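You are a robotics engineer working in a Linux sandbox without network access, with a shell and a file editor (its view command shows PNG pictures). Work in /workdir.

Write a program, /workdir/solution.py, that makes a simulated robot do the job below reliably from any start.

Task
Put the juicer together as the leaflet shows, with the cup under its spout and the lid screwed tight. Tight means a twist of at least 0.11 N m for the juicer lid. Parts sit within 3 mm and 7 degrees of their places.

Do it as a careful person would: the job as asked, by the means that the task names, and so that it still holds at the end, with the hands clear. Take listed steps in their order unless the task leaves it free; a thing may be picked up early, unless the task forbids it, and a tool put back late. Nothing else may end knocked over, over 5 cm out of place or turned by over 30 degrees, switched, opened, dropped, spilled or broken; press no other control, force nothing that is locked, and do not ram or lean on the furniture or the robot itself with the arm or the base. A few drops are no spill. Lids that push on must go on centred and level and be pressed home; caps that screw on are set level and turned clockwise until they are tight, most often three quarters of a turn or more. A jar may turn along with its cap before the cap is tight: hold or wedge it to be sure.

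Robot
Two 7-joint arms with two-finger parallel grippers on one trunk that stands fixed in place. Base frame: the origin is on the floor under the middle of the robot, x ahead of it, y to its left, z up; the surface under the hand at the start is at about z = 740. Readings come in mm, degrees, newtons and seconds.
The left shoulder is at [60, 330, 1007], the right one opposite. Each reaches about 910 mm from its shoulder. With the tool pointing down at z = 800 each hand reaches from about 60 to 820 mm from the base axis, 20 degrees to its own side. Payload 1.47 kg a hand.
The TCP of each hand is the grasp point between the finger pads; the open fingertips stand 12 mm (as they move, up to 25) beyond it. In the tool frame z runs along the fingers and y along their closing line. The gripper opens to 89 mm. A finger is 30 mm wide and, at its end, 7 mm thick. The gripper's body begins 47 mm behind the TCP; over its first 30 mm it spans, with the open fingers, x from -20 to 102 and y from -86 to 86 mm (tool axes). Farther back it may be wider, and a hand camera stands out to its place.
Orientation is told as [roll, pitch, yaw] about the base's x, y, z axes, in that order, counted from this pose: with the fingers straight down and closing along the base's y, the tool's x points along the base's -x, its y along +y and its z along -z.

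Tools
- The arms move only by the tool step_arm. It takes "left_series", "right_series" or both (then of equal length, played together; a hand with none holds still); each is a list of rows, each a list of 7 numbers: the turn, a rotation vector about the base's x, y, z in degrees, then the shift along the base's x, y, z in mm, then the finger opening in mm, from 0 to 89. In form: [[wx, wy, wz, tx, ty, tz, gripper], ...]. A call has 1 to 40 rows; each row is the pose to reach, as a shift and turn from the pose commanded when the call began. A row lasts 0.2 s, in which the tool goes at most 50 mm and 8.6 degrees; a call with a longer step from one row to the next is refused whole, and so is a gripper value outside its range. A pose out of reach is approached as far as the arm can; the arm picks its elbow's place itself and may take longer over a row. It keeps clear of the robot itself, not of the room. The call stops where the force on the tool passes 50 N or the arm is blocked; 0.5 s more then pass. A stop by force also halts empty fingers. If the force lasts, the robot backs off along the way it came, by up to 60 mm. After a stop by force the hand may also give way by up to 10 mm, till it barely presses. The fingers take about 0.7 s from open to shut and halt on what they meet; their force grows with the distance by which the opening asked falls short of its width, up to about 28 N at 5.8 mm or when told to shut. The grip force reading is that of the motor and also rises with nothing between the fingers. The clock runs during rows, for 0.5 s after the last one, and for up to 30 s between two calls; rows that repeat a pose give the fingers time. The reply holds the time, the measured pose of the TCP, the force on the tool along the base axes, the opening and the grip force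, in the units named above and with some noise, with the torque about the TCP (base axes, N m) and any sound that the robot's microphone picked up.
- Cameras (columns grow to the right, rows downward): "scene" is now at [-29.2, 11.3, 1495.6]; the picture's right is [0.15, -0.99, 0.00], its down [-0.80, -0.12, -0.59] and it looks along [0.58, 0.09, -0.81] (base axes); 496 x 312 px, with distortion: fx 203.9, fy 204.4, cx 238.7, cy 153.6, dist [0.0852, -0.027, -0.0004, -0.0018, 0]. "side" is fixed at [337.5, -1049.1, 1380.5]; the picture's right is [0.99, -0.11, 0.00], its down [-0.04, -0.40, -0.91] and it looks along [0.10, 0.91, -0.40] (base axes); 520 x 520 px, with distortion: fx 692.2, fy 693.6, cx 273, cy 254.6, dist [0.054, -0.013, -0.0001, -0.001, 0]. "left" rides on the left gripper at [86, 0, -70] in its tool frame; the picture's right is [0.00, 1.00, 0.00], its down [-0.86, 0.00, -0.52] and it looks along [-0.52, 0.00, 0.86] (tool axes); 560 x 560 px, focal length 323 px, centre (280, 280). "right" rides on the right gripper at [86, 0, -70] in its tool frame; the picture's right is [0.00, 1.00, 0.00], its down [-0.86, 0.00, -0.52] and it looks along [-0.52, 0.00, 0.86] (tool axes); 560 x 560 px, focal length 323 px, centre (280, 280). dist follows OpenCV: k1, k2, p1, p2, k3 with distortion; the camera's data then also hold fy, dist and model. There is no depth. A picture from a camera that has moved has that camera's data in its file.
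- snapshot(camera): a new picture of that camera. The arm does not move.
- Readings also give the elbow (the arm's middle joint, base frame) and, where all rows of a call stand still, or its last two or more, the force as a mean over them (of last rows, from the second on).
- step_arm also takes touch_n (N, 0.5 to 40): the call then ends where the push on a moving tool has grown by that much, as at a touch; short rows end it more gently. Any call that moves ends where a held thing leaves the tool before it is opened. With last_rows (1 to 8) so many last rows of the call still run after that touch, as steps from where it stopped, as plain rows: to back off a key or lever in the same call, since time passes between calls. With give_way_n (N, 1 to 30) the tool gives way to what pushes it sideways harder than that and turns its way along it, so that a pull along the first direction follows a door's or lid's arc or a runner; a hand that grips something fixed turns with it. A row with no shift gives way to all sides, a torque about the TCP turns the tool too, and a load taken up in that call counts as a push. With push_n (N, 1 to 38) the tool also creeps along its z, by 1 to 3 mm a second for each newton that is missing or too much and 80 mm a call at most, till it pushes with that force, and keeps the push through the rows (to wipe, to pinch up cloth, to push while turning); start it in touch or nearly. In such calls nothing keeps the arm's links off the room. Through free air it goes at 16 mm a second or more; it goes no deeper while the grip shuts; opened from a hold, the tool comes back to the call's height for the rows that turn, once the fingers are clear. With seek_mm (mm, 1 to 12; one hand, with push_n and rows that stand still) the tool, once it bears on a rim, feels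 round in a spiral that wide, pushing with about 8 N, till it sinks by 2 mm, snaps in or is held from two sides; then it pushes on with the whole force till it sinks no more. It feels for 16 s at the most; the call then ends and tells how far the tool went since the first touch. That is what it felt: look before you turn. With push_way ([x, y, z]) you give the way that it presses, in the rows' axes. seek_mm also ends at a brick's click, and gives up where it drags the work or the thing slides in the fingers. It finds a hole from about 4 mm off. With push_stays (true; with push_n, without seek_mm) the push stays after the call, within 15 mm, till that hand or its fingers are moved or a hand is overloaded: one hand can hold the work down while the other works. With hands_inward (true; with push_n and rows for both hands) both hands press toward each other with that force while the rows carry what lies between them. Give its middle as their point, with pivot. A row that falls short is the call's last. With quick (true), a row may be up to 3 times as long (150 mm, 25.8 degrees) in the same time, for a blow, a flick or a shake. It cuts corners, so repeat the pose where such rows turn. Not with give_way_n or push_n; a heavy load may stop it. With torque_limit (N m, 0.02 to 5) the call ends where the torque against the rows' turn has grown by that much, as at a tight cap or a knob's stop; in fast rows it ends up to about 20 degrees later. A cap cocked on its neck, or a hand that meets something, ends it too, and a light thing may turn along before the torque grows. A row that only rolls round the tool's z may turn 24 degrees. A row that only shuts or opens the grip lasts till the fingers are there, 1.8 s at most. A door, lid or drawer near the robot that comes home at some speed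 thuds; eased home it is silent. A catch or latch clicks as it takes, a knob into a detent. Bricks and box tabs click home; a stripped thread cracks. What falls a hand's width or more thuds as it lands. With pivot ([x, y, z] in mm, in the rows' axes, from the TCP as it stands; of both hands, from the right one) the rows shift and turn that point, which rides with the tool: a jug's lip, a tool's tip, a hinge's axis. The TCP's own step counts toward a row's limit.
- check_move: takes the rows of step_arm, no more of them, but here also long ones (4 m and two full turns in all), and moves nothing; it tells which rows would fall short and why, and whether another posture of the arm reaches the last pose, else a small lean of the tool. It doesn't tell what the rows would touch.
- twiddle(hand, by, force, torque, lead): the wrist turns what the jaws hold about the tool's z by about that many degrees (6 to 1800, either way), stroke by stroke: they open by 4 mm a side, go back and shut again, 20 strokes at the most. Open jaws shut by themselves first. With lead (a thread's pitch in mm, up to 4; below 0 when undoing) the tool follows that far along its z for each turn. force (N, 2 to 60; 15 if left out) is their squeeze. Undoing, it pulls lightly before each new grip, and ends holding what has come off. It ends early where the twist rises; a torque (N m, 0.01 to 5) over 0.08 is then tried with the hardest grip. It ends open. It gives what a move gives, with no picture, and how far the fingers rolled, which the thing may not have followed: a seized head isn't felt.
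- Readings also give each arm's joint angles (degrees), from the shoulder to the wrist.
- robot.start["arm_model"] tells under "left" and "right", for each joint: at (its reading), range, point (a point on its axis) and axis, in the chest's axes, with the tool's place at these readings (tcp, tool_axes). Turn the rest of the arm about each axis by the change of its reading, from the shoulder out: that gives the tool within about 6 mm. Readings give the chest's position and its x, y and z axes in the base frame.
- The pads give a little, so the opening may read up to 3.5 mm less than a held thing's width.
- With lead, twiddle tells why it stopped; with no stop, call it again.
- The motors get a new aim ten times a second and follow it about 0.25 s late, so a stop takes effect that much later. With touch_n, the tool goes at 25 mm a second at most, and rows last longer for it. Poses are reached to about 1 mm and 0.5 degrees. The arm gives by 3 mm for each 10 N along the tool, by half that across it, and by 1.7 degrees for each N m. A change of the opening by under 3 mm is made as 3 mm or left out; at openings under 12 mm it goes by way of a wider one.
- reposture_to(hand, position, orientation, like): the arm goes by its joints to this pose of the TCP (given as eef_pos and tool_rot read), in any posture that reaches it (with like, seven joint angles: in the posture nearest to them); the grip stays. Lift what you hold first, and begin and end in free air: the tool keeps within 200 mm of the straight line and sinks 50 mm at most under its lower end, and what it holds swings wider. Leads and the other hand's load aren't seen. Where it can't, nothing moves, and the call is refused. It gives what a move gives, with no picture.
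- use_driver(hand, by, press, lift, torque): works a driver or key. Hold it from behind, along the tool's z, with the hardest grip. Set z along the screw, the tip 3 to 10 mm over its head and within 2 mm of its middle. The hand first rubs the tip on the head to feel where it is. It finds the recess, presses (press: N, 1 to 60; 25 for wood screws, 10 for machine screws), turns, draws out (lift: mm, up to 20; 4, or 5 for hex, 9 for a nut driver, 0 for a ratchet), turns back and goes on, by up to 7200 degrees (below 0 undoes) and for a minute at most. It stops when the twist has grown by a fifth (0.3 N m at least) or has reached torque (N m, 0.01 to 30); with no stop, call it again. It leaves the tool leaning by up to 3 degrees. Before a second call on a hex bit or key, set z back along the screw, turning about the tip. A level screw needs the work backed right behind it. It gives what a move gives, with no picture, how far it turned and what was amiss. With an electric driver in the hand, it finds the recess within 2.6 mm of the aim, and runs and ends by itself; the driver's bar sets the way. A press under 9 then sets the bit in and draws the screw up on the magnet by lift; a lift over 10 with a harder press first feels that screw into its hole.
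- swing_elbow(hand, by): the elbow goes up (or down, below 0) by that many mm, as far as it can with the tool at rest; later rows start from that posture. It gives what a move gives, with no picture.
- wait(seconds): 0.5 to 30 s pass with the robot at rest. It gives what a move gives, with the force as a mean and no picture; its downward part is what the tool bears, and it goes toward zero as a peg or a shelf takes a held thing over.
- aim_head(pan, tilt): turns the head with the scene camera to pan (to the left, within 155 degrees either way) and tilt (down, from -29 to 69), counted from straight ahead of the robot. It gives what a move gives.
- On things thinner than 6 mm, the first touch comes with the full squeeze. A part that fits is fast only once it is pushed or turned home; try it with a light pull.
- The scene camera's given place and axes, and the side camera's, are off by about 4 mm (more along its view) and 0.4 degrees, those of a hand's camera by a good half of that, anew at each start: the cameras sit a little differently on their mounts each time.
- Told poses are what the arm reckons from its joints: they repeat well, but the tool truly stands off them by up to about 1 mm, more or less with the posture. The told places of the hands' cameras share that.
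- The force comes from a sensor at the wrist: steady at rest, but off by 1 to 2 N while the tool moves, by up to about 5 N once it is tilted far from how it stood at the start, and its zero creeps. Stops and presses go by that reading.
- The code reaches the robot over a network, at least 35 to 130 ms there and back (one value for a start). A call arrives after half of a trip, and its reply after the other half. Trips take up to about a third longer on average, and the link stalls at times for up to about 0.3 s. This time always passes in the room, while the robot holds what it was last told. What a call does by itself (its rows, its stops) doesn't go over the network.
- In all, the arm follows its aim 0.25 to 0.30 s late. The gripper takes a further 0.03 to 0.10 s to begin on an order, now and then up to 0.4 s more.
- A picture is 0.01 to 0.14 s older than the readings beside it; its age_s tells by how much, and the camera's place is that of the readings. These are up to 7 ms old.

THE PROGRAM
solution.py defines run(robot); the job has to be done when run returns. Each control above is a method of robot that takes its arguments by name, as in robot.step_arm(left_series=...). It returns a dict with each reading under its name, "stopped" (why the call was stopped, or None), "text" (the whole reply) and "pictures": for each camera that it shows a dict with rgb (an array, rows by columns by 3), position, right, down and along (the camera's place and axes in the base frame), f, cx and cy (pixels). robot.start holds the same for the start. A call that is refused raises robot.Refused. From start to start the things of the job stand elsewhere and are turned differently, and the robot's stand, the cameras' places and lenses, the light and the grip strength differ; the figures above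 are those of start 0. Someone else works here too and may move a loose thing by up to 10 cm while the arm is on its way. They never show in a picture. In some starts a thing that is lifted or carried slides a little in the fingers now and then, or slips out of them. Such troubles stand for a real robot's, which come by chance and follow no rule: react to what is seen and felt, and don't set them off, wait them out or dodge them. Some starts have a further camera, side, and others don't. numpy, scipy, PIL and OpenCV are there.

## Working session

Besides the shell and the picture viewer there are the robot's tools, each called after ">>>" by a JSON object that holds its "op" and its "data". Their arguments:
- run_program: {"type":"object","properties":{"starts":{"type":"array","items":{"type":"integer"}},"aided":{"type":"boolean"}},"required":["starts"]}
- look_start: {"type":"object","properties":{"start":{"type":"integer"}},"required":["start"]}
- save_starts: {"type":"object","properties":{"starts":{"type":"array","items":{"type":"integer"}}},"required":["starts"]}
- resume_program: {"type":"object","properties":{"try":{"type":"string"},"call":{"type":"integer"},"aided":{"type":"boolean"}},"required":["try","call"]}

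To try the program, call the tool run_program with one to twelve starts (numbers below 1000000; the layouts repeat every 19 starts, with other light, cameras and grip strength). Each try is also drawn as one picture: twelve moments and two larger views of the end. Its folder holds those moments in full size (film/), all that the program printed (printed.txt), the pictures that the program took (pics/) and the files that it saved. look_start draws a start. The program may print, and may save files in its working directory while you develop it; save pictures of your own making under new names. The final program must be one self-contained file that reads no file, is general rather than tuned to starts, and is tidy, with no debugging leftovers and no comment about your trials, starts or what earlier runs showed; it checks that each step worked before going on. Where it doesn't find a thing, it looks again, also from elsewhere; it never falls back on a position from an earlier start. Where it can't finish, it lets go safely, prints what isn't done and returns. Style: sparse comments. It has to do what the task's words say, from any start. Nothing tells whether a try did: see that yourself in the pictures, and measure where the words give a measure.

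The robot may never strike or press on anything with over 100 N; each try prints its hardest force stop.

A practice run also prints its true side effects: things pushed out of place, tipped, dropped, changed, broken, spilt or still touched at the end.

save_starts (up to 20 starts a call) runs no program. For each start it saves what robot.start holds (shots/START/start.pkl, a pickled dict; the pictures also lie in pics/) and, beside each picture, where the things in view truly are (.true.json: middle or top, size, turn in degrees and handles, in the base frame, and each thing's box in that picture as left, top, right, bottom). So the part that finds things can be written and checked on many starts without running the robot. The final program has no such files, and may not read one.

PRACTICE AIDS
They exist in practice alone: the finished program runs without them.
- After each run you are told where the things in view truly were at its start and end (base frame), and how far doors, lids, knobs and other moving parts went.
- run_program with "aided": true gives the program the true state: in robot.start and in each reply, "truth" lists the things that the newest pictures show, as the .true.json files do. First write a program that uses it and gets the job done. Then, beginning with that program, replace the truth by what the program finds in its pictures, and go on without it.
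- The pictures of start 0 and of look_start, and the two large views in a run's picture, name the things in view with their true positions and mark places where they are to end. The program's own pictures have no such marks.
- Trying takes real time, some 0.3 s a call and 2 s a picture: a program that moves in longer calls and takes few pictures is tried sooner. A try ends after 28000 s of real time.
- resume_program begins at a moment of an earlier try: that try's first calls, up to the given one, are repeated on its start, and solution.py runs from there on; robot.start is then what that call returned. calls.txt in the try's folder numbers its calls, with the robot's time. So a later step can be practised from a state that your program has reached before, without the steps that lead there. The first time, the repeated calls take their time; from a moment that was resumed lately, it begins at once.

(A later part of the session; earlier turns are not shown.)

```bash
cd /workdir && ls && ls src dev runs | head -100 && wc -l src/* && cat build.sh
```

```text
build.sh
dev
pics
runs
shots
solution.py
src
start0
dev:
base.py
ed.py
ev.sh
exp.sh
exph.sh
fitc.py
hooks.py
inj.sh
inject.py
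lib.py
meas.py
mont.py
mounts.pkl
plans.py
seat.py

runs:
002_start15
003_start15
004_start15
005_start15
006_start15
009_start15
010_start15
011_start15
012_start0
012_start1
012_start2
012_start3
012_start4
012_start5
013_start0
014_start0
015_start0
016_start0
017_start0
018_start0
019_start0
020_start0
020_start1
020_start2
020_start3
020_start4
020_start5
020_start6
020_start7
021_start3
021_start7
022_start10
022_start11
022_start12
022_start13
022_start14
022_start15
022_start16
022_start17
022_start18
022_start8
022_start9
023_start13
023_start3
023_start8
024_start1
024_start10
024_start13
024_start16
024_start17
024_start3
024_start5
024_start8
025_start0
025_start11
025_start12
025_start2
025_start4
025_start6
025_start7
025_start9
026_start114
026_start115
026_start116
026_start117
026_start118
026_start119
026_start120
026_start121
026_start122
026_start123
027_start124
027_start125
027_start126
027_start127
027_start128
027_start129
027_start130
027_start131
027_start132
028_start0
028_start1
  132 src/10_head.py
  122 src/20_shapes.py
  134 src/25_parts.py
  137 src/30_vision.py
  144 src/35_find.py
  229 src/40_arm.py
  196 src/50_plan.py
  409 src/60_job.py
 1503 total
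#!/bin/sh
cd /workdir
python - "$1" <<'P'
import glob,sys
s='\n\n'.join(open(f).read().rstrip('\n')+'\n' for f in sorted(glob.glob('src/*.py')))
if sys.argv[1]=='dev': s+=open('dev/hooks.py').read()
open('solution.py','w').write(s); compile(s,'s','exec'); print(len(s.split('\n')),'lines')
P
```

```bash
cd /workdir && cat src/10_head.py src/20_shapes.py src/25_parts.py
```

```text
"""Assembles the slow juicer in the leaflet's order: cup, bowl, cage, sieve, auger, lid, pusher.

Lengths are in mm, angles in degrees, poses are 4 x 4 matrices in the base frame.
"""
from dataclasses import dataclass, replace
from functools import partial
from itertools import islice

import cv2
import numpy as np
from scipy.spatial.transform import Rotation

TABLE = 740.0
HANDS = ("left", "right")
ORIGIN = np.zeros(3)
UP = np.array([0.0, 0.0, 1.0])
TOOL_DOWN = np.diag([-1.0, 1.0, -1.0])


class Trouble(Exception):
    """A step that did not work."""


# ---------------------------------------------------------------- vectors and poses

def sin(angle):
    return np.sin(np.radians(angle))


def cos(angle):
    return np.cos(np.radians(angle))


def acos(ratio):
    return np.degrees(np.arccos(np.clip(ratio, -1, 1)))


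def atan(y, x):
    return np.degrees(np.arctan2(y, x))


def wrap(angle):
    return (angle + 180.0) % 360.0 - 180.0


def dot(a, b):
    return (a * b).sum(-1)


def length(vector):
    return np.linalg.norm(vector, axis=-1)


def unit(vector):
    return vector / (length(vector)[..., None] + 1e-9)


def across(vector, axis):
    return unit(vector - dot(vector, axis)[..., None] * axis)


def heading(angle):
    return np.stack([cos(angle), sin(angle), np.zeros_like(angle)], -1)


def bearing(vector):
    return atan(vector[..., 1], vector[..., 0])


def frame(position=ORIGIN, axes=np.eye(3)):
    pose = np.eye(4)
    pose[:3, :3], pose[:3, 3] = axes, position
    return pose


def turn(vector):
    return Rotation.from_rotvec(vector, degrees=True).as_matrix()


def turn_between(start, end):
    return Rotation.from_matrix(end[:3, :3] @ start[:3, :3].T).as_rotvec(degrees=True)


def turn_about(point, vector):
    return frame(point, turn(vector)) @ frame(-point)


def upright(position, yaw=0.0):
    return frame(position, turn(yaw * UP))


def shifted(pose, by):
    pose = np.array(pose)
    pose[..., :3, 3] += by
    return pose


def at_height(pose, z):
    pose = np.array(pose)
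    pose[..., 2, 3] = z
    return pose


def apply(pose, points):
    moved = np.asarray(points, float) @ np.swapaxes(pose[..., :3, :3], -1, -2)
    return moved + (pose[:3, 3] if pose.ndim == 2 else pose[..., None, :3, 3])


def inverse(pose):
    return np.linalg.inv(pose)


def lean(pose):
    """The angle between the pose's z axis and the vertical."""
    return acos(pose[..., 2, 2])


def apart(a, b):
    return length(a[:2, 3] - b[:2, 3])


def highest(array):
    return np.unravel_index(np.argmax(array), array.shape)


def grid(*axes):
    return np.stack(np.meshgrid(*axes, indexing="ij"), -1).reshape(-1, len(axes)).astype(float)


def span(half, step):
    n = int(round(half / step))
    return np.arange(-n, n + 1) * step
# ---------------------------------------------------------------- shapes
# A shape gives the edges that show from an eye in its own frame, as points and their tangents.

def mirrored(segments):
    segments = np.reshape(segments, (-1, 2, 3))
    return np.vstack([segments, segments * [1, -1, 1]])


def circle(radius, z, count=None):
    angles = np.linspace(0, 360, count or int(16 + 1.2 * radius), endpoint=False)
    return radius * heading(angles) + z * UP, heading(angles + 90)


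def line(start, end, spacing):
    count = max(2, int(length(end - start) / spacing))
    return np.linspace(start, end, 2 * count + 1)[1::2], np.tile(unit(end - start), (count, 1))


def joined(pieces):
    return tuple(np.vstack(column) for column in zip(*pieces))


class Wires:
    """Straight edges."""

    def __init__(self, segments, spacing):
        self.points, self.tangents = joined(line(start, end, spacing) for start, end in segments)

    def edges(self, eye):
        return self.points, self.tangents

    def covers(self, points, eye):
        return np.zeros(len(points), bool)


class Slab(Wires):
    """A convex plate, given by one half of its outline."""

    def __init__(self, corners, bottom, top, spacing):
        super().__init__(mirrored([[*a, 0, *b, 0] for a, b in zip(corners, corners[1:])]), spacing)
        self.bottom, self.top = bottom, top
        self.outward = np.cross(self.tangents, UP)
        self.outward *= np.sign(dot(self.points - self.points.mean(0), self.outward))[:, None]

    def edges(self, eye):
        facing = dot(eye - self.points, self.outward)[:, None] > 0
        return self.points + np.where(facing, self.bottom, self.top) * UP, self.tangents


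class Turned:
    """A body of revolution: its outer profile and its sharp rings as (radius, height) pairs.

    The sides are those stretches of the profile whose contour shows.
    """

    def __init__(self, profile, rings, sides=(), opaque=True):
        self.profile, self.sides, self.opaque = np.array(profile, float), sides, opaque
        self.radius, self.height = self.profile.max(0)
        self.middle, self.size = self.height / 2 * UP, np.hypot(self.radius, self.height / 2)
        self.rings = [circle(*ring) for ring in rings]
        self.cloud = np.vstack([circle(r, z, 24)[0] for r, z in self.profile])

    def covers(self, points, eye):
        """Whether the body stands between each of the points and the eye."""
        steps = np.linspace(2, length(points - self.middle) + self.size, 36, axis=1)
        rays = points[:, None] + steps[..., None] * unit(eye - points)[:, None]
        limit = np.interp(rays[..., 2], self.profile[:, 1], self.profile[:, 0] - 0.15, left=0, right=0)
        return (length(rays[..., :2]) < limit).any(1)

    def contour(self, eye):
        """Lines along the sides where they turn away from the eye, and the arcs that join them."""
        grazing = {}
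        for i in self.sides:
            (r0, z0), (r1, z1) = self.profile[i:i + 2]
            grazing[i] = acos((r0 + (r1 - r0) * (eye[2] - z0) / (z1 - z0)) / max(length(eye[:2]), 1.0))
            for way in (-1, 1) if 25 < grazing[i] < 155 else ():
                out = heading(bearing(eye) + way * grazing[i])
                yield line(r0 * out + z0 * UP, r1 * out + z1 * UP, 4)
            if i - 1 in grazing:
                points, tangents = circle(r0, z0)
                away = np.abs(wrap(bearing(points) - bearing(eye)))
                between = (away > grazing[i - 1]) & (away < grazing[i])
                yield points[between], tangents[between]

    def edges(self, eye):
        points, tangents = joined([*self.rings, *self.contour(eye)])
        shown = ~self.covers(points, eye) if self.opaque else slice(None)
        return points[shown], tangents[shown]


class Group:
    """Shapes that hide one another, each with its offset; screens only hide."""

    def __init__(self, members, screens=()):
        self.members, self.screens = list(members), list(screens)

    def covers(self, points, eye, apart_from=None):
        covered = np.zeros(len(points), bool)
        for shape, offset in self.members + self.screens:
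            if shape is not apart_from:
                covered |= shape.covers(points - offset, eye - offset)
        return covered

    def edges(self, eye):
        pieces = []
        for shape, offset in self.members:
            points, tangents = shape.edges(eye - offset)
            shown = ~self.covers(points + offset, eye, apart_from=shape)
            pieces.append((points[shown] + offset, tangents[shown]))
        return joined(pieces)


class Above:
    """The edges of a shape from some height up."""

    def __init__(self, shape, height):
        self.shape, self.height = shape, height

    def edges(self, eye):
        points, tangents = self.shape.edges(eye)
        shown = points[:, 2] >= self.height
        return points[shown], tangents[shown]
# ---------------------------------------------------------------- the juicer's parts

@dataclass(frozen=True)
class Grip:
    tips: float                 # height of the holding fingertips over the part's foot
    ready: float                # openings: on the way in, as asked to hold, as read when holding
    hold: float
    width: float
    offset: float = 0.0         # of the TCP from the part's axis, along the closing line
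    tilts: tuple = (0,)         # of the tool against the part's axis
    slack: float = 0.0          # the lean at which the part is let go, to right itself
    roll: float = 0.0           # of the closing line toward the part's axis
    aside: float = 0.0          # of tilted fingers, along their width and away from the axis

    @property
    def inside(self):
        return self.hold > self.ready


@dataclass(frozen=True, eq=False)
class Part:
    name: str
    body: Turned
    marks: tuple                # the rings that show best from above
    patch: tuple                # inner radius, outer radius and height of an evenly coloured area
    colour: tuple               # of that area against the table: brightness, red to green, green to blue
    seat: tuple = (0, 0, 0)     # its foot's place in the motor's frame
    sunk: float = 0.0           # how much of it is hidden there
    rests: tuple = ()           # the leans at which it lies when it has fallen over
    grip: Grip = None
    waist: Grip = None          # across its body, for when it lies on the table
    key: Slab = None            # what shows which way it is turned

    @property
    def shape(self):
        return Group([(self.body, ORIGIN), (self.key, ORIGIN)]) if self.key else self.body

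    @property
    def key_shape(self):
        return Group([(self.key, ORIGIN)], screens=[(self.body, ORIGIN)])

    @property
    def top(self):
        return Above(self.shape, self.sunk)

    @property
    def cloud(self):
        return np.vstack([self.body.cloud, self.key.points + self.key.bottom * UP]) if self.key else self.body.cloud

    def middle(self, pose):
        return apply(pose, self.body.middle)

    def resting(self, pose, floor=TABLE):
        return shifted(pose, (floor - apply(pose, self.body.cloud)[:, 2].min()) * UP)

    def on_table(self, pose):
        return pose[2, 3] < self.resting(pose)[2, 3] + 5


SIDEWAYS = tuple(way * tilt for way in (-1, 1) for tilt in (60, 70, 80, 90, 105, 120, 135))

MOTOR = Part(
    "motor",
    Turned([(64, 12), (64, 40), (62.5, 75), (60, 100), (57.2, 111.5), (55.4, 120), (54.9, 131.5)],
           [(54.9, 131.5), (49.1, 131.5), (55.5, 120), (57.3, 111.5), (64.2, 12.5)], sides=(0, 1, 2)),
    marks=((54.9, 131.5), (49.1, 131.5)), patch=(50, 54, 131), colour=(0.47, 0.99, 0.94),
    key=Slab([(-67.5, 0), (-67.5, 43), (-64.5, 55), (-55, 64.5), (-43, 67.3), (70, 67.3), (132, 45.8),
              (145, 37), (149.5, 24), (149.5, 0)], 1, 11.5, spacing=5))
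CUP = Part(
    "cup",
    Turned([(28.3, 0), (28.5, 84.3)], [(28.6, 84.1), (26.3, 84.1), (28.4, 0)], sides=(0,)),
    marks=((27.5, 84),), patch=(0, 22, 70), colour=(0.5, 0.86, 1.9), seat=(110, 0, 12),
    rests=(90,), grip=Grip(tips=63, ready=85, hold=0, width=56, tilts=(0, -15, 15, -25, 25)),
    waist=Grip(tips=22, ready=85, hold=0, width=56, tilts=SIDEWAYS, slack=15))
BOWL = Part(
    "bowl",
    Turned([(47.8, 0), (56, 64), (56, 84)], [(56, 83.8), (52.8, 83.8), (45.2, 4.5), (47.8, 0.3)], sides=(0, 1),
           opaque=False),
    marks=((55.5, 84), (45.5, 4)), patch=(10, 50, 84), colour=(0.82, 0.96, 0.98), seat=(0, 0, 120),
    rests=(83,), grip=Grip(tips=66.5, ready=30, hold=0, width=4.8, offset=54.5),
    waist=Grip(tips=70, ready=89, hold=0, width=84, roll=90),
    key=Slab([(54, 7.7), (102.8, 7.7), (102.8, 0)], 5.5, 17, spacing=2))
CAGE = Part(
    "cage",
    Turned([(42, 0), (49.3, 47), (49.3, 56)], [(49.3, 56), (45.3, 56), (45, 47.2), (39.7, 8.8), (39.7, 0.9)],
           opaque=False),
    marks=((49.3, 56), (45.3, 56)), patch=(46, 48.5, 56), colour=(1.05, 1.6, 1.55), seat=(0, 0, 125),
    sunk=40, rests=(81,), grip=Grip(tips=46, ready=54, hold=73, width=73))
SIEVE = Part(
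    "sieve",
    Turned([(27.6, 0), (43.5, 59.9), (51.7, 60), (51.9, 67)], [(52, 66.6), (41.9, 66.7), (51.7, 60), (27.7, 0.9)],
           sides=(0,)),
    marks=((52, 66.6), (41.9, 66.7)), patch=(43, 51, 67), colour=(0.42, 1.0, 0.94), seat=(0, 0, 125),
    sunk=62, rests=(69,), grip=Grip(tips=53, ready=44, hold=63, width=63))
AUGER = Part(
    "auger",
    Turned([(21.5, 0), (26, 14), (27.8, 27), (25.5, 38), (20, 50), (7.9, 60.6), (7.8, 76)],
           [(7.8, 75.6), (8, 60.6), (21.5, 0)], sides=range(6)),
    marks=((28, 25), (7.2, 76)), patch=(0, 20, 35), colour=(0.47, 1.38, 1.4), seat=(0, 0, 129),
    rests=(80, 100, 118), grip=Grip(tips=62.5, ready=45, hold=0, width=16),
    waist=Grip(tips=13, ready=85, hold=0, width=55, tilts=SIDEWAYS, slack=20))
LID = Part(
    "lid",
    Turned([(60.3, 0), (60.5, 12), (24.3, 14), (24.3, 86.6)],
           [(60.3, 0.1), (60.6, 11.5), (24.3, 86.4), (21.9, 86.6), (24.4, 14.2)], sides=(2,)),
    marks=((60.5, 6), (23.5, 86.5)), patch=(28, 58, 12), colour=(0.5, 1.0, 0.93), seat=(0, 0, 194),
    rests=(116,), grip=Grip(tips=55.3, ready=80, hold=0, width=48.8))
PUSHER = Part(
    "pusher",
    Turned([(20.1, 0), (20.1, 65.3), (26.1, 65.4), (26.1, 70.5), (10.9, 73), (10.9, 91)],
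           [(20.2, 1), (26.2, 65.4), (26.1, 70.1), (11, 73), (11, 90.3)], sides=(0, 4)),
    marks=((26.1, 68), (11, 90)), patch=(0, 24, 70), colour=(1.5, 1.02, 0.98), seat=(0, 0, 215),
    sunk=62, rests=(85,), grip=Grip(tips=75.5, ready=50, hold=0, width=22, tilts=(0, -10, 10, -20, 20)),
    waist=Grip(tips=18, ready=70, hold=0, width=40, tilts=SIDEWAYS, slack=10))
STEPS = (CUP, BOWL, CAGE, SIEVE, AUGER, LID, PUSHER)
THINGS = (MOTOR, *STEPS)
LOOSE_TOP = TABLE + max(part.body.height for part in STEPS)
FALLEN = 50.0

# An auger that falls into the sieve can stay with its foot on the drive and its shaft on the rim.
WEDGED = frame((6, 0, 55.5), turn((0, 64, 0))) @ frame(-AUGER.body.middle)
SHAFT_END = Grip(tips=61, ready=26, hold=0, width=16, tilts=(-33, 33, -39, 39), aside=15)


def is_wedged(part, pose):
    return part is AUGER and lean(pose) > FALLEN and pose[2, 3] > LOOSE_TOP


OPEN_FINGERS = Wires(mirrored([
    [15.7, -52.4, -30.9, 15.6, -52.4, -10.2], [16.7, -50.7, -7.5, 16.7, -50.7, 6.1],
    [16.9, -50.1, 8.1, 16.9, -45.5, 8.2], [11.0, -44.0, 9.8, -11.1, -43.9, 9.4],
    [-14.2, -44.3, 5.5, -14.5, -44.4, -26.3], [18.0, -54.2, -31.4, 17.6, -51.3, -30.4],
    [19.6, -56.6, -38.4, 19.3, -55.6, -34.9]]), spacing=1.2)
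CAMERA_MOUNT = frame((85.66, 0, -70.43), turn((0, -31.14, 0)) @ turn((0, 0, 90)))
```

```bash
cd /workdir && cat src/30_vision.py src/35_find.py src/40_arm.py
```

```text
# ---------------------------------------------------------------- fitting shapes to pictures

def sample(image, uv):
    flat = uv.reshape(-1, 2).astype(np.float32)
    count = len(flat)
    flat = np.resize(flat, (count // 1024 + 1, 1024, 2))
    values = cv2.remap(image, flat, None, cv2.INTER_LINEAR)
    return values.reshape(-1, *image.shape[2:])[:count].reshape(uv.shape[:-1] + image.shape[2:])


def gradients(image):
    return cv2.Sobel(image, cv2.CV_32F, 1, 0, scale=0.125), cv2.Sobel(image, cv2.CV_32F, 0, 1, scale=0.125)


def grain(gx, gy, faint):
    """The direction across edges as the cosine and sine of its doubled angle, fading out on plain ground."""
    xx, yy, xy = dot(gx, gx), dot(gy, gy), dot(gx, gy)
    return np.dstack([xx - yy, 2 * xy]) / (xx + yy + faint ** 2)[..., None]


@dataclass
class Fit:
    pose: np.ndarray
    support: float              # the share of the edge points in view that lie on an edge
    count: int                  # edge points in view


def best_fit(fits):
    return max(fits, key=lambda fit: fit.support)


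class View:
    """A hand camera's picture with its pose and the pixels that the hand leaves free."""

    def __init__(self, picture, camera):
        self.camera, self.eye = camera, camera[:3, 3]
        self.focal = picture["f"]
        self.centre = np.array([picture["cx"], picture["cy"]])
        self.rgb = np.asarray(picture["rgb"], np.float32)
        self.tone = cv2.GaussianBlur(np.sqrt(self.rgb + 4), (0, 0), 0.9)
        self.gx, self.gy = gradients(self.tone)
        self.faint = 3 * max(float(np.percentile(np.hypot(length(self.gx), length(self.gy)), 30)), 0.015)
        self.grain = grain(self.gx, self.gy, self.faint)
        self.free = np.zeros(self.rgb.shape[:2], np.float32)
        self.free[4:-4, 4:-4] = 1

    def project(self, points):
        q = (points - self.eye) @ self.camera[:3, :3]
        return self.centre + self.focal * q[..., :2] / np.maximum(q[..., 2:], 1.0)

    def hide(self, points):
        hull = cv2.convexHull(np.clip(self.project(points), -3000, 3000).astype(np.int32))
        cv2.fillConvexPoly(self.free, hull, 0)

    def outline(self, shape, pose):
        """The shape's edges that this camera can see: points, and their normals in the picture."""
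        points, tangents = shape.edges(apply(inverse(pose), self.eye))
        points = apply(pose, points)
        along = unit(self.project(points + 0.2 * tangents @ pose[:3, :3].T) - self.project(points))
        return points, along[:, ::-1] * [1, -1]

    def slope(self, uv, normal):
        return sample(self.gx, uv) * normal[..., :1] + sample(self.gy, uv) * normal[..., 1:]

    def nearest_edges(self, uv, normal, reach):
        """For each point, the offset along its normal to the likeliest edge, and a weight."""
        steps = span(reach + 1, 0.5)
        scan = uv[:, None] + steps[:, None] * normal[:, None]
        along = (normal[:, ::-1] * [1, -1])[:, None]
        size = length(sum(self.slope(scan + k * along, normal[:, None]) for k in (-2, 0, 2)) / 3)
        before, here, after = size[:, :-2], size[:, 1:-1], size[:, 2:]
        clear = here ** 2 / (here ** 2 + self.faint ** 2)
        merit = ((here > before) & (here >= after)) * clear * here ** 0.3 * np.exp(-2 * (steps[1:-1] / reach) ** 2)
        pick = np.arange(len(uv)), merit.argmax(1)
        bend = np.minimum(before[pick] - 2 * here[pick] + after[pick], -1e-9)
        offset = steps[1:-1][pick[1]] + np.clip(0.25 * (before[pick] - after[pick]) / bend, -0.25, 0.25)
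        return offset, clear[pick] * (merit[pick] > 0) * (sample(self.free, uv) > 0.99)

    def agreement(self, shape, poses, shifts, blur):
        """How well the picture's edges run along the shape's, for each pose and shift."""
        field = np.dstack([self.grain * self.free[..., None], self.free])
        if blur:
            field = cv2.GaussianBlur(field, (0, 0), blur * self.focal / length(poses[0][:3, 3] - self.eye))
        scores = []
        for pose in poses:
            points, normal = self.outline(shape, pose)
            stride = max(1, len(points) // (70 if blur else 130))
            x, y = normal[::stride].T
            seen = sample(field, self.project(points[::stride] + shifts[:, None]))
            scores.append((seen[..., 0] @ (x * x - y * y) + seen[..., 1] @ (2 * x * y)) / (seen[..., 2].sum(1) + 20))
        return np.array(scores)

    def ranked(self, shape, poses, shifts, blur=0.0):
        """Each pose with its best shift, the best first."""
        scores = self.agreement(shape, poses, shifts, blur)
        return [shifted(poses[i], shifts[scores[i].argmax()]) for i in np.argsort(-scores.max(1))]

    def best_of(self, shape, poses, shifts, blur=0.0):
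        return self.ranked(shape, poses, shifts, blur)[0]

    def refine(self, shape, pose, spread, prior=None, pivot=ORIGIN, reaches=(4, 3, 2, 2, 1.5, 1.5)):
        """Fits the pose to the edges; spread is the room for the pivot's three shifts and three turns."""
        prior = pose if prior is None else prior
        stiffness = np.diag(1 / np.maximum(spread, 1e-4) ** 2)
        for reach in reaches:
            centre = apply(pose, pivot)
            points, normal = self.outline(shape, pose)
            uv = self.project(points)
            offsets, weights = self.nearest_edges(uv, normal, reach)
            pull = np.stack([dot(self.project(points + 0.1 * e) - uv, normal) / 0.1 for e in np.eye(3)], 1)
            rows = np.hstack([pull, np.radians(np.cross(points - centre, pull))])
            drift = np.concatenate([centre - apply(prior, pivot), turn_between(prior, pose)])
            step = np.zeros(6)
            for _ in range(3):
                w = weights / (1 + ((offsets - rows @ step) / (0.3 * reach)) ** 2)
                step = np.linalg.solve(rows.T * w @ rows + stiffness, rows.T @ (w * offsets) - stiffness @ drift)
            pose = shifted(turn_about(centre, step[3:]) @ pose, step[:3])
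        count = int((sample(self.free, uv) > 0.99).sum())
        return Fit(pose, float(weights[np.abs(offsets - rows @ step) < 1.0].sum() / max(count, 1)), count)

    def likeness(self, points, colour):
        """How near the picture comes to the colour at the points, from 0 to 1."""
        uv = self.project(points)
        rgb = (sample(self.rgb, uv) + 2) / (np.median(self.rgb[::4, ::4][self.free[::4, ::4] > 0], axis=0) + 2)
        seen = np.stack([rgb.mean(-1), rgb[..., 0] / rgb[..., 1], rgb[..., 1] / rgb[..., 2]], -1)
        vivid = length(np.log(colour[1:]))
        off = np.log(seen / colour) / [0.4 + 0.5 * vivid, 0.17, 0.25]
        return np.float32(np.exp(-0.5 * dot(off, off))) * sample(self.free, uv)


def camera_mount(picture):
    """The hand camera's pose in the tool frame, from where the open fingers show in its picture."""
    view = View(picture, CAMERA_MOUNT)
    shifts = grid(span(5, 0.5), span(5, 0.5), span(11, 1)) @ CAMERA_MOUNT[:3, :3].T
    fit = view.refine(OPEN_FINGERS, view.best_of(OPEN_FINGERS, [np.eye(4)], shifts), [2, 2, 2, 0.2, 0.2, 0.2],
                      prior=np.eye(4), pivot=view.eye)
    return replace(fit, pose=inverse(fit.pose) @ CAMERA_MOUNT)
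# ---------------------------------------------------------------- finding things

CELL = 2.0
PLACES = grid(np.arange(80, 960, CELL), np.arange(-680, 740, CELL), [TABLE]).reshape(440, -1, 3)
TABLE_COLOUR = (1, 1, 1)


def gather(field, inner, outer, pattern=np.ones_like):
    """The field's mean on an annulus around each place, weighted by a pattern of the angle."""
    x, y = np.meshgrid(*[span(outer + 2 * CELL, CELL)] * 2)
    radius = np.hypot(x, y)
    weight = np.exp(-((radius - np.clip(radius, inner, outer)) / CELL) ** 2)
    return cv2.filter2D(field, -1, weight / weight.sum() * pattern(2 * atan(y, x)), borderType=cv2.BORDER_CONSTANT)


def peaks(score, count, spacing, least):
    for _ in range(count):
        if score.max() < least:
            return
        place = PLACES[highest(score)]
        score = score * (length(PLACES - place) > spacing)
        yield place


def tipped(point, place, leans, step):
    """Poses that bring the point to the place, leaning every way."""
    return [upright(place, yaw) @ frame(axes=turn((0, angle, 0))) @ frame(-point)
            for angle in leans for yaw in (range(0, 360, step) if angle else [0])]


def turn_to_key(view, part, pose, reach=16):
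    """Turns the pose about its axis to where the part's key shows, if it has one."""
    if not part.key:
        return pose
    return view.best_of(part.key_shape, [pose @ upright(ORIGIN, yaw) for yaw in span(reach, 2)], ORIGIN[None], 0.7)


def close_in(view, shape, pose, pivot, depth):
    """Fits a pose that may be off by a centimetre and ten degrees, and in height by the depth."""
    def around(pose, scale):
        poses = [pose @ turn_about(pivot, vector) for vector in scale * grid(span(12, 6), span(12, 6), [0])]
        return view.ranked(shape, poses, scale * grid(span(15, 3), span(15, 3), span(depth, 6)), blur=1.5 * scale)

    starts = [pose, *(around(rough, 0.35)[0] for rough in [pose, *around(pose, 1.0)[:5]])]
    return best_fit(view.refine(shape, start, [4, 4, 1 + depth / 3, 4, 4, 4], pivot=pivot) for start in starts)


def measure(view, part, pose):
    """The part's pose in a close view, from a rough one."""
    sunk = 0 if part.on_table(pose) else part.sunk
    pivot = (sunk + part.body.height) / 2 * UP
    fit = close_in(view, Above(part.body, sunk), pose, pivot, depth=12)
    if part.key:
        fit = view.refine(part.shape, turn_to_key(view, part, fit.pose), [1, 1, 1, 1, 1, 2], pivot=pivot)
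    return fit


def find_standing(view, part):
    """Poses of the part upright on the table, from where its rings and its colour show."""
    rings = 0
    for radius, z in part.marks:
        uv = view.project(PLACES + z * UP)
        field = grain(*gradients(sample(view.tone, uv)), view.faint) * sample(view.free, uv)[..., None]
        rings += gather(field[..., 0], radius, radius, cos) + gather(field[..., 1], radius, radius, sin)
    inner, outer, z = part.patch
    colour = gather(view.likeness(PLACES + z * UP, part.colour), inner, outer)
    for place in peaks(np.maximum(rings, 0) / len(part.marks) * colour, count=3, spacing=12, least=0.04):
        pose = view.best_of(part.body, [upright(place)], grid(span(4, 1), span(4, 1), [0]))
        yield view.refine(part.body, pose, [3, 3, 1, 0, 0, 0]).pose


def find_tipped(view, part, leans):
    """Poses of the part on the table at about one of the leans, from where its outline and its colour show."""
    body, level, guesses = part.body, PLACES + part.body.radius * UP, []
    colour = (view.likeness(level, part.colour) - body.opaque * view.likeness(level, TABLE_COLOUR)).clip(0)
    colour = gather(colour, 0, 0.7 * body.radius).clip(0)
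    for x, y in grid(np.arange(30, PLACES.shape[0] - 30, 60), np.arange(30, PLACES.shape[1] - 30, 60)).astype(int):
        tile = np.s_[x - 30:x + 30:2, y - 30:y + 30:2]
        if colour[tile].max() > 0.15 * colour.max():
            poses = [part.resting(pose) for pose in tipped(body.middle, PLACES[x, y], leans, 12)]
            shifts = PLACES[tile].reshape(-1, 3) - PLACES[x, y]
            scores = view.agreement(body, poses, shifts, blur=1.5) * colour[tile].ravel() ** 0.5
            i, j = highest(scores)
            guesses.append((scores.max(), shifted(poses[i], shifts[j])))
    for _, pose in sorted(guesses, key=lambda guess: -guess[0])[:4]:
        either_way = (turn_about(part.middle(pose), yaw * UP) @ pose for yaw in (0, 180))
        yield best_fit(close_in(view, body, start, body.middle, depth=0) for start in either_way).pose


def find_perched(view, part, seat):
    """Poses of the part in its seat, or askew on top of it."""
    shape, pivot = Above(part.body, part.sunk), (part.sunk + part.body.height) / 2 * UP
    shifts = grid(span(56, 4), span(56, 4), np.arange(0, 80, 8))
    yield close_in(view, shape, seat, pivot, depth=12).pose
    for leans in ((0, 12), (24, 36)):
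        pose = view.best_of(shape, tipped(pivot, apply(seat, pivot), leans, 20), shifts, blur=2.0)
        yield close_in(view, shape, pose, pivot, depth=12).pose
    if part is AUGER:
        poses = [seat @ upright(ORIGIN, yaw) @ WEDGED for yaw in range(0, 360, 5)]
        pose = view.best_of(shape, poses, grid(span(4, 1), span(4, 1), [0]), blur=0.7)
        yield view.refine(shape, pose, [1, 1, 0.3, 1, 1, 3], pivot=pivot).pose


def merit(view, part, pose):
    """How well the part's edges and colour show at about that pose, from 0 to 1."""
    fit = view.refine(part.shape if part.on_table(pose) else part.top, pose, [2, 2, 2, 1, 1, 1], pivot=part.body.middle)
    inner, outer, z = part.patch
    patch = np.vstack([circle(radius, z, 24)[0] for radius in np.linspace(inner, outer, 5)[1:]])
    return fit.support * view.likeness(apply(fit.pose, patch), part.colour).mean() ** 0.5


class Sighting:
    """A pose at which a part seems to be, with its merits in the view that found it and in others."""

    def __init__(self, view, part, pose):
        self.part, self.pose, self.eye, self.share = part, pose, view.eye, 1.0
        if part.key:
            self.pose = view.refine(part.shape, turn_to_key(view, part, pose, 180), [2, 2, 1, 0, 0, 3]).pose
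            key = view.refine(part.key_shape, self.pose, [0.3, 0.3, 0.3, 0, 0, 0.3], reaches=(1.5,))
            self.share = 0.5 + 0.5 * min(1.0, key.support * key.count / 22) * min(1.0, key.support / 0.6)
        self.own, self.others = merit(view, part, self.pose), {}
        self.middle = part.middle(self.pose)

    def rating(self, views):
        for view in views:
            if view not in self.others and length(view.eye - self.eye) > 80:
                self.others[view] = merit(view, self.part, self.pose)
        return self.share * (self.own + sum(sorted(self.others.values())[-2:])) / 3


def right_way_round(view, pose):
    """The cup's pose with its mouth at the proper end, if the view shows the rim's inner edge or its lack."""
    body = CUP.body
    poses = [pose, pose @ turn_about(body.middle, (180, 0, 0))]
    averted, facing = sorted(poses, key=lambda candidate: apply(inverse(candidate), view.eye)[2])
    fitted = view.refine(body, facing, [1, 1, 1, 1, 1, 1], pivot=body.middle).pose
    points, normal = view.outline(Turned(body.profile, [(26.3, 84.1)]), fitted)
    uv = view.project(points)
    rim = view.project(points + 2.3 * across(points - fitted[:3, 3], fitted[:3, 2])) - uv
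    plain = (np.abs(dot(rim, normal)) > 2.2) & (sample(view.free, uv) > 0.99)
    offsets, weights = view.nearest_edges(uv, normal, 1.5)
    if plain.sum() < 8:
        return pose
    return facing if (weights * (np.abs(offsets) < 1))[plain].mean() > 0.45 else averted
# ---------------------------------------------------------------- the arms

SHOULDERS = {"left": np.array([60.0, 330.0, 1007.0]), "right": np.array([60.0, -330.0, 1007.0])}
MIRROR = {"left": 1, "right": -1}
UPPER_ARM, FOREARM = np.array([293.0, 52.5]), np.array([342.5, 77.5])      # along the link, and across it
WRIST_BACK, WRIST_ASIDE, WRIST_RADIUS = 247.0, 76.0, 55.0
STRETCH = 640.0
OPEN = 89.0


def fingertip(gap):
    """How far the fingertips stand beyond the TCP."""
    return np.sqrt(55.0 ** 2 - (gap / 2 - 8.9) ** 2) - 30.0


def hand_blocks(gap):
    """Convex blocks, in the tool frame, that enclose what the hand's camera sees of the hand."""
    half, tip = gap / 2, fingertip(gap)
    finger = grid([-16, 18], [half - 1, half + 8.5], [tip - 46, tip])
    knuckle = np.vstack([grid([-17, 22], [half - 2, half + 22], [tip - 41]),
                         grid([-17, 22], [half - 10, half + 48], [-50])])
    body = grid([-40, 32], [-90, 90], [-47])
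    return [finger, knuckle, finger * [1, -1, 1], knuckle * [1, -1, 1], body]


def hand_points(gap):
    """Points on the outside of the hand and its camera, in the tool frame."""
    half, tip = gap / 2, fingertip(gap)
    side = np.vstack([grid([-15, 0, 15], [half + 8], [tip, tip - 20]),
                      grid([-20, 0, 20], [half + 22], [tip - 44]),
                      grid([-20, 0, 20], [max(half + 42, 56)], [-47])])
    return np.vstack([side, side * [1, -1, 1], grid(span(38, 19), span(44, 22), [-47]),
                      grid([55, 70, 85, 102], span(20, 20), [-54]), grid([108], span(20, 20), [-85]),
                      *(circle(WRIST_RADIUS, z, 12)[0] for z in (-90, -140, -190))])


def withdrawn(tool, by):
    return tool @ frame(-by * UP)


def pointing_down(position, yaw):
    return upright(position, yaw) @ frame(axes=TOOL_DOWN)


class Posture:
    """The arm at a tool pose, or at an array of them, with its elbow over the line from shoulder to wrist."""

    def __init__(self, side, tool):
        axis = tool[..., :3, 2]
        flange = tool[..., :3, 3] - WRIST_BACK * axis - SHOULDERS[side]
        upper, fore, forearm = length(UPPER_ARM), length(FOREARM), heading(bearing(flange))
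        for _ in range(4):
            aside = across(forearm, axis)
            wrist = flange - WRIST_ASIDE * aside
            out, reach, far = heading(bearing(wrist)), length(wrist[..., :2]), length(wrist)
            slope = atan(reach, wrist[..., 2])
            lift = slope - acos((upper ** 2 + far ** 2 - fore ** 2) / (2 * upper * far)) - bearing(UPPER_ARM)
            drop = slope + acos((fore ** 2 + far ** 2 - upper ** 2) / (2 * fore * far)) + bearing(FOREARM)
            forearm = sin(drop)[..., None] * out + cos(drop)[..., None] * UP
        left = np.cross(UP, out)
        self.swing = bearing(wrist)
        self.limb = SHOULDERS[side] + np.stack([wrist - back * forearm for back in range(0, 400, 80)], -2)
        self.twist = -MIRROR[side] * atan(dot(axis, left), dot(axis, np.cross(left, forearm)))
        self.bend = acos(dot(axis, forearm))
        self.roll = MIRROR[side] * atan(dot(aside, tool[..., :3, 1]), dot(aside, tool[..., :3, 0]))
        self.joints = [-MIRROR[side] * self.swing, lift, 0 * lift, drop - lift, self.twist, self.bend, self.roll]
        spare = STRETCH ** 2 - reach ** 2
        self.headroom = np.where(spare > 0, np.sqrt(np.abs(spare)) - wrist[..., 2], -STRETCH)
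        self.excess = np.maximum(reach - np.sqrt(np.abs(STRETCH ** 2 - wrist[..., 2] ** 2)), 0)[..., None] * out
        self.easy = ((np.abs(self.twist) < 110) & (self.bend > 12) & (self.bend < 140) & (np.abs(self.roll) < 158)
                     & (dot(aside, across(forearm, axis)) > 0.99) & (reach > 130)
                     & (length((wrist + SHOULDERS[side] * [0, 2, 0])[..., :2]) > 240))


def straight(start, end, step, turn_step=7.5, spin=0.0):
    """Poses from start to end; spin is the part of the turn that is made about the vertical."""
    rest, shift = turn_between(start, upright(ORIGIN, -spin) @ end), (end - start)[:3, 3]
    count = int(max(length(shift) / step, (abs(spin) + length(rest)) / turn_step)) + 1
    return [frame(start[:3, 3] + s * shift, turn(s * spin * UP) @ turn(s * rest) @ start[:3, :3])
            for s in np.linspace(0, 1, count + 1)[1:]]


def crossing(side, start, end, start_roll, step=30.0):
    """Poses from start over to end, turning the way round that keeps the wrist in its range."""
    first, last = Posture(side, start), Posture(side, end)
    spin = wrap(bearing(end[:3, 1]) - bearing(start[:3, 1]))
    spin += 360 * round((MIRROR[side] * (last.roll - start_roll) + wrap(last.swing - first.swing) - spin) / 360)
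    return np.array([start, *straight(start, end, step, spin=spin)])


def lifted(side, way, height):
    """The poses at that height: lower toward an end that the arm can't reach so high, else drawn in."""
    tops = way[:, 2, 3] + Posture(side, way).headroom.clip(0)
    tops = np.minimum(tops, np.maximum(height, way[:, 2, 3]))
    way = at_height(way, np.maximum(np.minimum(tops, height), np.linspace(tops[0], tops[-1], len(way))))
    return shifted(way, -Posture(side, way).excess)


class Arm:
    """One arm with its gripper and camera."""

    def __init__(self, robot, side, readings):
        self.robot, self.side, self.readings = robot, side, readings
        self.aim = self.pose
        self.opening = OPEN
        self.mount = CAMERA_MOUNT
        self.hold = None
        self.parked = False

    def read(self, name):
        return self.readings[f"{self.side}_{name}"]

    @property
    def pose(self):
        axes = Rotation.from_euler("xyz", self.read("tool_rot"), degrees=True).as_matrix()
        return frame(self.read("eef_pos"), axes @ TOOL_DOWN)

    @property
    def roll(self):
        return self.read("joint angles")[6]

    def headroom(self, tool):
        return float(Posture(self.side, tool).headroom)

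    def call(self, control, **arguments):
        try:
            reply = getattr(self.robot, control)(**arguments)
        except self.robot.Refused as refusal:
            raise Trouble(f"{control} was refused: {refusal}") from None
        self.readings.update(reply)
        if self.hold and "left the tool" in (reply.get("stopped") or ""):
            part, self.hold, self.aim = self.hold.part, None, self.pose
            raise Trouble(f"the {part.name} slipped out of the fingers")
        return reply

    def arrived(self, goal):
        """Takes note of where the last call has left the arm's aim."""
        miss, twist = length((self.pose - goal)[:3, 3]), length(turn_between(self.pose, goal))
        self.aim = goal if miss < 1.5 and twist < 1.2 and not self.readings["stopped"] else self.pose
        return miss < 4 and twist < 3 and not self.readings["stopped"]

    def follow(self, poses, **limits):
        """Goes through the poses, and tells whether it got to the last."""
        self.parked = False
        for first in range(0, len(poses), 20):
            batch = poses[first:first + 20]
            rows = [[*turn_between(self.aim, pose), *(pose - self.aim)[:3, 3], self.opening] for pose in batch]
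            self.call("step_arm", **{f"{self.side}_series": np.round(rows, 3).tolist()}, **limits)
            if not self.arrived(batch[-1]):
                return False
        return True

    def move(self, goal, step=30.0):
        for _ in range(2):
            if self.follow(straight(self.aim, goal, step)):
                return
            if self.readings["stopped"]:
                raise Trouble(f"the {self.side} arm was stopped")
        raise Trouble(f"the {self.side} arm can't reach")

    def feel(self, goal, newtons=5, step=5.0):
        """Goes slowly till it touches, and tells whether it got there; a jolt of the arm can feel like a touch."""
        left = length((goal - self.aim)[:3, 3])
        for _ in range(3):
            self.follow(straight(self.aim, goal, step), touch_n=newtons)
            before, left = left, length((goal - self.aim)[:3, 3])
            if left < 4 or left > before - 2:
                break
        return left < 4

    def rise(self, by, step=30.0):
        room = min(by, self.headroom(self.aim))
        if room > 1:
            self.move(shifted(self.aim, room * UP), step)

    def withdraw(self, by, step=30.0):
        self.follow([pose for pose in straight(self.aim, withdrawn(self.aim, by), step) if self.headroom(pose) > 0])

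    def press(self, newtons, **options):
        self.call("step_arm", **{f"{self.side}_series": [[0, 0, 0, 0, 0, 0, self.opening]] * 4},
                  push_n=newtons, push_way=[0, 0, -1], **options)
        self.aim = self.pose

    def twiddle(self, **options):
        reply = self.call("twiddle", hand=self.side, **options)
        self.aim = self.pose
        return reply

    def set_fingers(self, opening):
        self.opening = float(opening)
        self.follow([self.aim] * 2)

    def raise_elbow(self, goal):
        angles = Rotation.from_matrix(goal[:3, :3] @ TOOL_DOWN).as_euler("xyz", degrees=True)
        self.call("reposture_to", hand=self.side, position=goal[:3, 3].tolist(), orientation=angles.tolist(),
                  like=[float(angle) for angle in Posture(self.side, goal).joints])
        if not self.arrived(goal):
            raise Trouble(f"the {self.side} arm did not get into its posture")

    def get_to(self, corners, step):
        """Goes by the corners, or by the joints where the arm's posture doesn't allow that."""
        if not self.follow([pose for a, b in zip([self.aim, *corners], corners) for pose in straight(a, b, step, 8)]):
            if self.readings["stopped"]:
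                raise Trouble(f"the {self.side} arm was stopped")
            self.raise_elbow(corners[-1])

    def cross(self, goal, height):
        """Rises to the height, unless it is higher already, and goes over to above the goal."""
        height = max(height, self.aim[2, 3])
        way = crossing(self.side, self.aim, goal, self.roll, step=30 if self.hold else 36)
        way = lifted(self.side, way, height)
        if way[0, 2, 3] > self.aim[2, 3] + 1:
            self.get_to([way[0]], step=30)
        self.get_to(way[1:], step=45)
        if abs(self.read("joint angles")[2]) > 20 and not self.hold:
            self.raise_elbow(way[-1])

    def view(self, picture):
        view = View(picture, self.pose @ self.mount)
        for block in hand_blocks(self.read("finger_gap")):
            view.hide(apply(self.pose, block))
        return view

    def picture(self):
        self.call("wait", seconds=0.5)
        return self.call("snapshot", camera=self.side)["pictures"][self.side]

    def look(self):
        return self.view(self.picture())
```

```bash
cd /workdir && cat src/50_plan.py
```

```text
# ---------------------------------------------------------------- planning

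YAWS = np.arange(0, 360, 10)
TURNS = np.array([upright(ORIGIN, yaw) for yaw in YAWS])
HOVER, NEAR = 60.0, 30.0
PAD_DEPTH, HALF_FINGER = 10.0, 15.0
NEVER = 1e6


def outside(points, places):
    """How far the points lie outside the area that the places span."""
    corners = cv2.convexHull(np.float32(places))[:, 0]
    normals = unit((np.roll(corners, -1, 0) - corners)[:, ::-1] * [1, -1])
    return dot(points[..., None, :2] - corners, normals).max(-1)


def columns(part, pose):
    """Upright columns that enclose a thing, as x, y, radius and top."""
    discs = [(0, radius, z) for radius, z in part.body.profile]
    discs += {MOTOR: [(0, 14, 152), (0, 85, 12), (90, 66, 14)], BOWL: [(85, 22, 18)]}.get(part, [])
    return [np.insert(apply(pose, (x, 0, z)) + radius * sin(lean(pose)) * UP, 2, radius) for x, radius, z in discs]


@dataclass
class Room:
    """What stands on the table, and the places where the table is known to have been free."""
    columns: np.ndarray
    places: list

    def beside(self, points):
        return length(points[..., None, :2] - self.columns[:, :2]) - self.columns[:, 2]

    def clearance(self, points):
        return np.maximum(self.beside(points), points[..., 2:] - self.columns[:, 3]).min(-1, initial=NEVER)

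    def gap(self, points, posture):
        """The least clearance of the hand's points and the forearm, whose place is less certain."""
        return np.minimum(self.clearance(points).min(-1), self.clearance(posture.limb).min(-1) - 1.4 * WRIST_RADIUS)

    def top(self, points, margin, least=TABLE):
        return np.where(self.beside(points) < margin, self.columns[:, 3], least).max(-1, initial=least)

    def around(self, pose):
        """The room without what the pose stands on or in."""
        return Room(self.columns[self.beside(pose[:3, 3]) > 0], self.places + [pose[:2, 3]])

    def drop_to(self, pose):
        """The way down to the pose from just over what it stands in."""
        return max(25.0, self.top(pose[:3, 3], 0) + 8 - pose[2, 3])

    def strays(self, points):
        """How far points reach into the unknown, less an allowance for their height."""
        beyond = outside(points, self.places + [shoulder[:2] for shoulder in SHOULDERS.values()])
        return (beyond - 0.6 * (points[..., 2] - TABLE)).max(-1)

    def free_spots(self, part):
        """Places with room for the part, some way apart, those within best reach of both arms first."""
        spots = grid(np.arange(200, 900, 20), np.arange(-600, 600, 20), [TABLE])
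        spare = self.beside(spots).min(1) - part.body.radius - 15
        far = np.max([length((spots - shoulder)[:, :2]) for shoulder in SHOULDERS.values()], axis=0)
        chosen = []
        for i in np.argsort(np.maximum(far, 550) - np.minimum(spare, 60)):
            if spare[i] > 0 and outside(spots[i], self.places) < -10 and all(length(spots[i] - s) > 50 for s in chosen):
                chosen.append(spots[i])
        return chosen


@dataclass
class Hold:
    part: Part
    grip: Grip
    tool: np.ndarray            # the tool's pose in the part's frame

    @property
    def points(self):
        """The hand and its load, in the tool frame."""
        return np.vstack([hand_points(self.grip.width), apply(inverse(self.tool), self.part.cloud)])

    def at(self, goal):
        """The tool's pose that stands the part at the goal."""
        tilted = frame(axes=turn(self.grip.slack * unit(np.cross(UP, self.tool[:3, 2]))))
        middle = apply(tilted, self.part.body.middle) * [1, 1, 0]
        return goal @ self.part.resting(shifted(tilted, -middle), floor=0) @ self.tool

    def stand_off(self, tool):
        """The tool drawn aside far enough for its camera to see past the part."""
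        return shifted(tool, -(40.0 if self.part.body.radius > 40 else 0.0) * heading(bearing(tool[..., :3, 0])))


def holds(part, grip):
    for tilt in grip.tilts:
        axes = turn((0, tilt, 0)) @ TOOL_DOWN
        pads = grip.tips + PAD_DEPTH * cos(tilt) + HALF_FINGER * abs(sin(tilt))
        tcp = frame((-np.sign(tilt) * grip.aside, 0, PAD_DEPTH - fingertip(grip.width)))
        for offset, roll in sorted({(grip.offset, grip.roll), (-grip.offset, -grip.roll)}):
            yield Hold(part, grip, turn_about(part.body.middle, (roll, 0, 0)) @ frame((0, offset, pads), axes) @ tcp)


def strain(side, grip, stages, room):
    """What speaks against each of the ways to work; stages holds their tool poses, the lowest first."""
    arm = Posture(side, stages)
    points = apply(stages, hand_points(max(grip.ready, grip.hold)))
    gap = room.gap(points, arm).min(0)
    floor, stray = points[0, ..., 2].min(-1) - TABLE, room.strays(points[0])
    cost = (0.4 * np.maximum(25 - gap, 0) + 0.2 * np.maximum(15 - floor, 0) + 0.06 * np.maximum(stray + 40, 0)
            + 0.03 * np.maximum(80 - arm.headroom.min(0), 0) + 0.1 * np.maximum(np.abs(arm.roll).max(0) - 125, 0)
            + 0.2 * np.maximum(30 - arm.bend.min(0), 0) + 0.12 * (180 - lean(stages[0])))
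    return np.where((arm.easy & (arm.headroom > 0)).all(0) & (gap > 4) & (floor > 4) & (stray < 60), cost, NEVER)


def takings(side, hold, source, room):
    """The tool poses and costs of taking the part, for each turn about its axis."""
    tools = source @ TURNS @ hold.tool
    return tools, strain(side, hold.grip, np.array([tools, withdrawn(tools, HOVER)]), room.around(source))


def placings(side, hold, goal, room):
    """The tool poses and costs of putting the part at the goal, for each turn about its axis."""
    tools = hold.at(goal @ TURNS)
    over = shifted(tools, room.drop_to(goal) * UP)
    stages = np.array([tools, over, hold.stand_off(over), withdrawn(tools, NEAR)])
    costs = strain(side, hold.grip, stages, room.around(goal))
    if hold.part.on_table(goal):
        poses = tools @ inverse(hold.tool)
        load, top_averted = apply(poses, hold.part.cloud), poses[:, 0, 2]
        fits = (room.clearance(load).min(-1) > 8) & (room.strays(load) < 40)
        costs = np.where(fits, costs + 10 * top_averted, NEVER)
    return tools, costs


def cruise_height(way, points, room):
    """The TCP's height at which the points pass well over all that stands on the way, or may stand there."""
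    points = apply(at_height(way, 0), points)
    return (room.top(points, margin=40, least=LOOSE_TOP) + 30 - points[..., 2]).max()


def way_is_clear(side, hold, start, end, room):
    way = crossing(side, start, end, Posture(side, start).roll)
    way = lifted(side, way, cruise_height(way, hold.points, room))
    arm = Posture(side, way)
    return arm.easy.all() and room.gap(apply(way, hold.points), arm).min() > 4


@dataclass
class Transfer:
    cost: float
    side: str
    hold: Hold
    goal: np.ndarray


def plan_transfer(part, grip, source, goal, room):
    """The cheapest way to take the part to the goal with one hand, if there is any."""
    plans = []
    for side in HANDS:
        for hold in holds(part, grip):
            takes, take_costs = takings(side, hold, source, room)
            if take_costs.min() >= NEVER:
                continue
            puts, put_costs = placings(side, hold, goal, room)
            turns = wrap(bearing(puts[:, :3, 1]) - bearing(takes[:, :3, 1])[:, None])
            costs = take_costs[:, None] + put_costs + 0.005 * np.abs(turns)
            if part.key:
                key_from_camera = np.abs(wrap(YAWS + bearing(apply(hold.tool, CAMERA_MOUNT[:3, 3]))))
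                costs += 0.3 * np.maximum(key_from_camera - 50, 0)[:, None]
            if part.key and lean(source) < FALLEN:
                costs = np.where(np.eye(len(YAWS)), costs, NEVER)
            plans += [Transfer(costs[i, j], side, replace(hold, tool=TURNS[i] @ hold.tool), goal @ TURNS[j - i])
                      for i, j in np.argwhere(costs < NEVER) if j % 3 == 0 or j == costs[i].argmin()]
    for plan in sorted(plans, key=lambda plan: plan.cost)[:80]:
        if way_is_clear(plan.side, plan.hold, source @ plan.hold.tool, plan.hold.stand_off(plan.hold.at(plan.goal)), room):
            return plan
    return None


def relay_grips(part, source):
    """The grips to choose from, in rounds; a fallen part that can't be stood up is first laid in the open."""
    if lean(source) < FALLEN:
        return [[replace(part.grip, tilts=span(30, 10))]]
    if is_wedged(part, source):
        return [[SHAFT_END]]
    usual = replace(part.grip, tilts=span(40 if part.grip.offset or part.grip.inside else 90, 10))
    if not part.waist:
        return [[usual]]
    return [[usual] if part.waist.roll else [usual, part.waist], [replace(part.waist, slack=part.rests[0])]]


def plan_relay(part, source, seat, room):
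    """A way to bring the part to a free place from which it can be taken to its seat."""
    spots = (upright(place, bearing(seat[:3, 0])) for place in room.free_spots(part)[:20])
    spots = list(islice((spot for spot in spots if plan_transfer(part, part.grip, spot, seat, room)), 6))
    for grips in relay_grips(part, source):
        plans = [plan for grip in grips for spot in spots if (plan := plan_transfer(part, grip, source, spot, room))]
        if plans:
            return min(plans, key=lambda plan: plan.cost)
    return None
```

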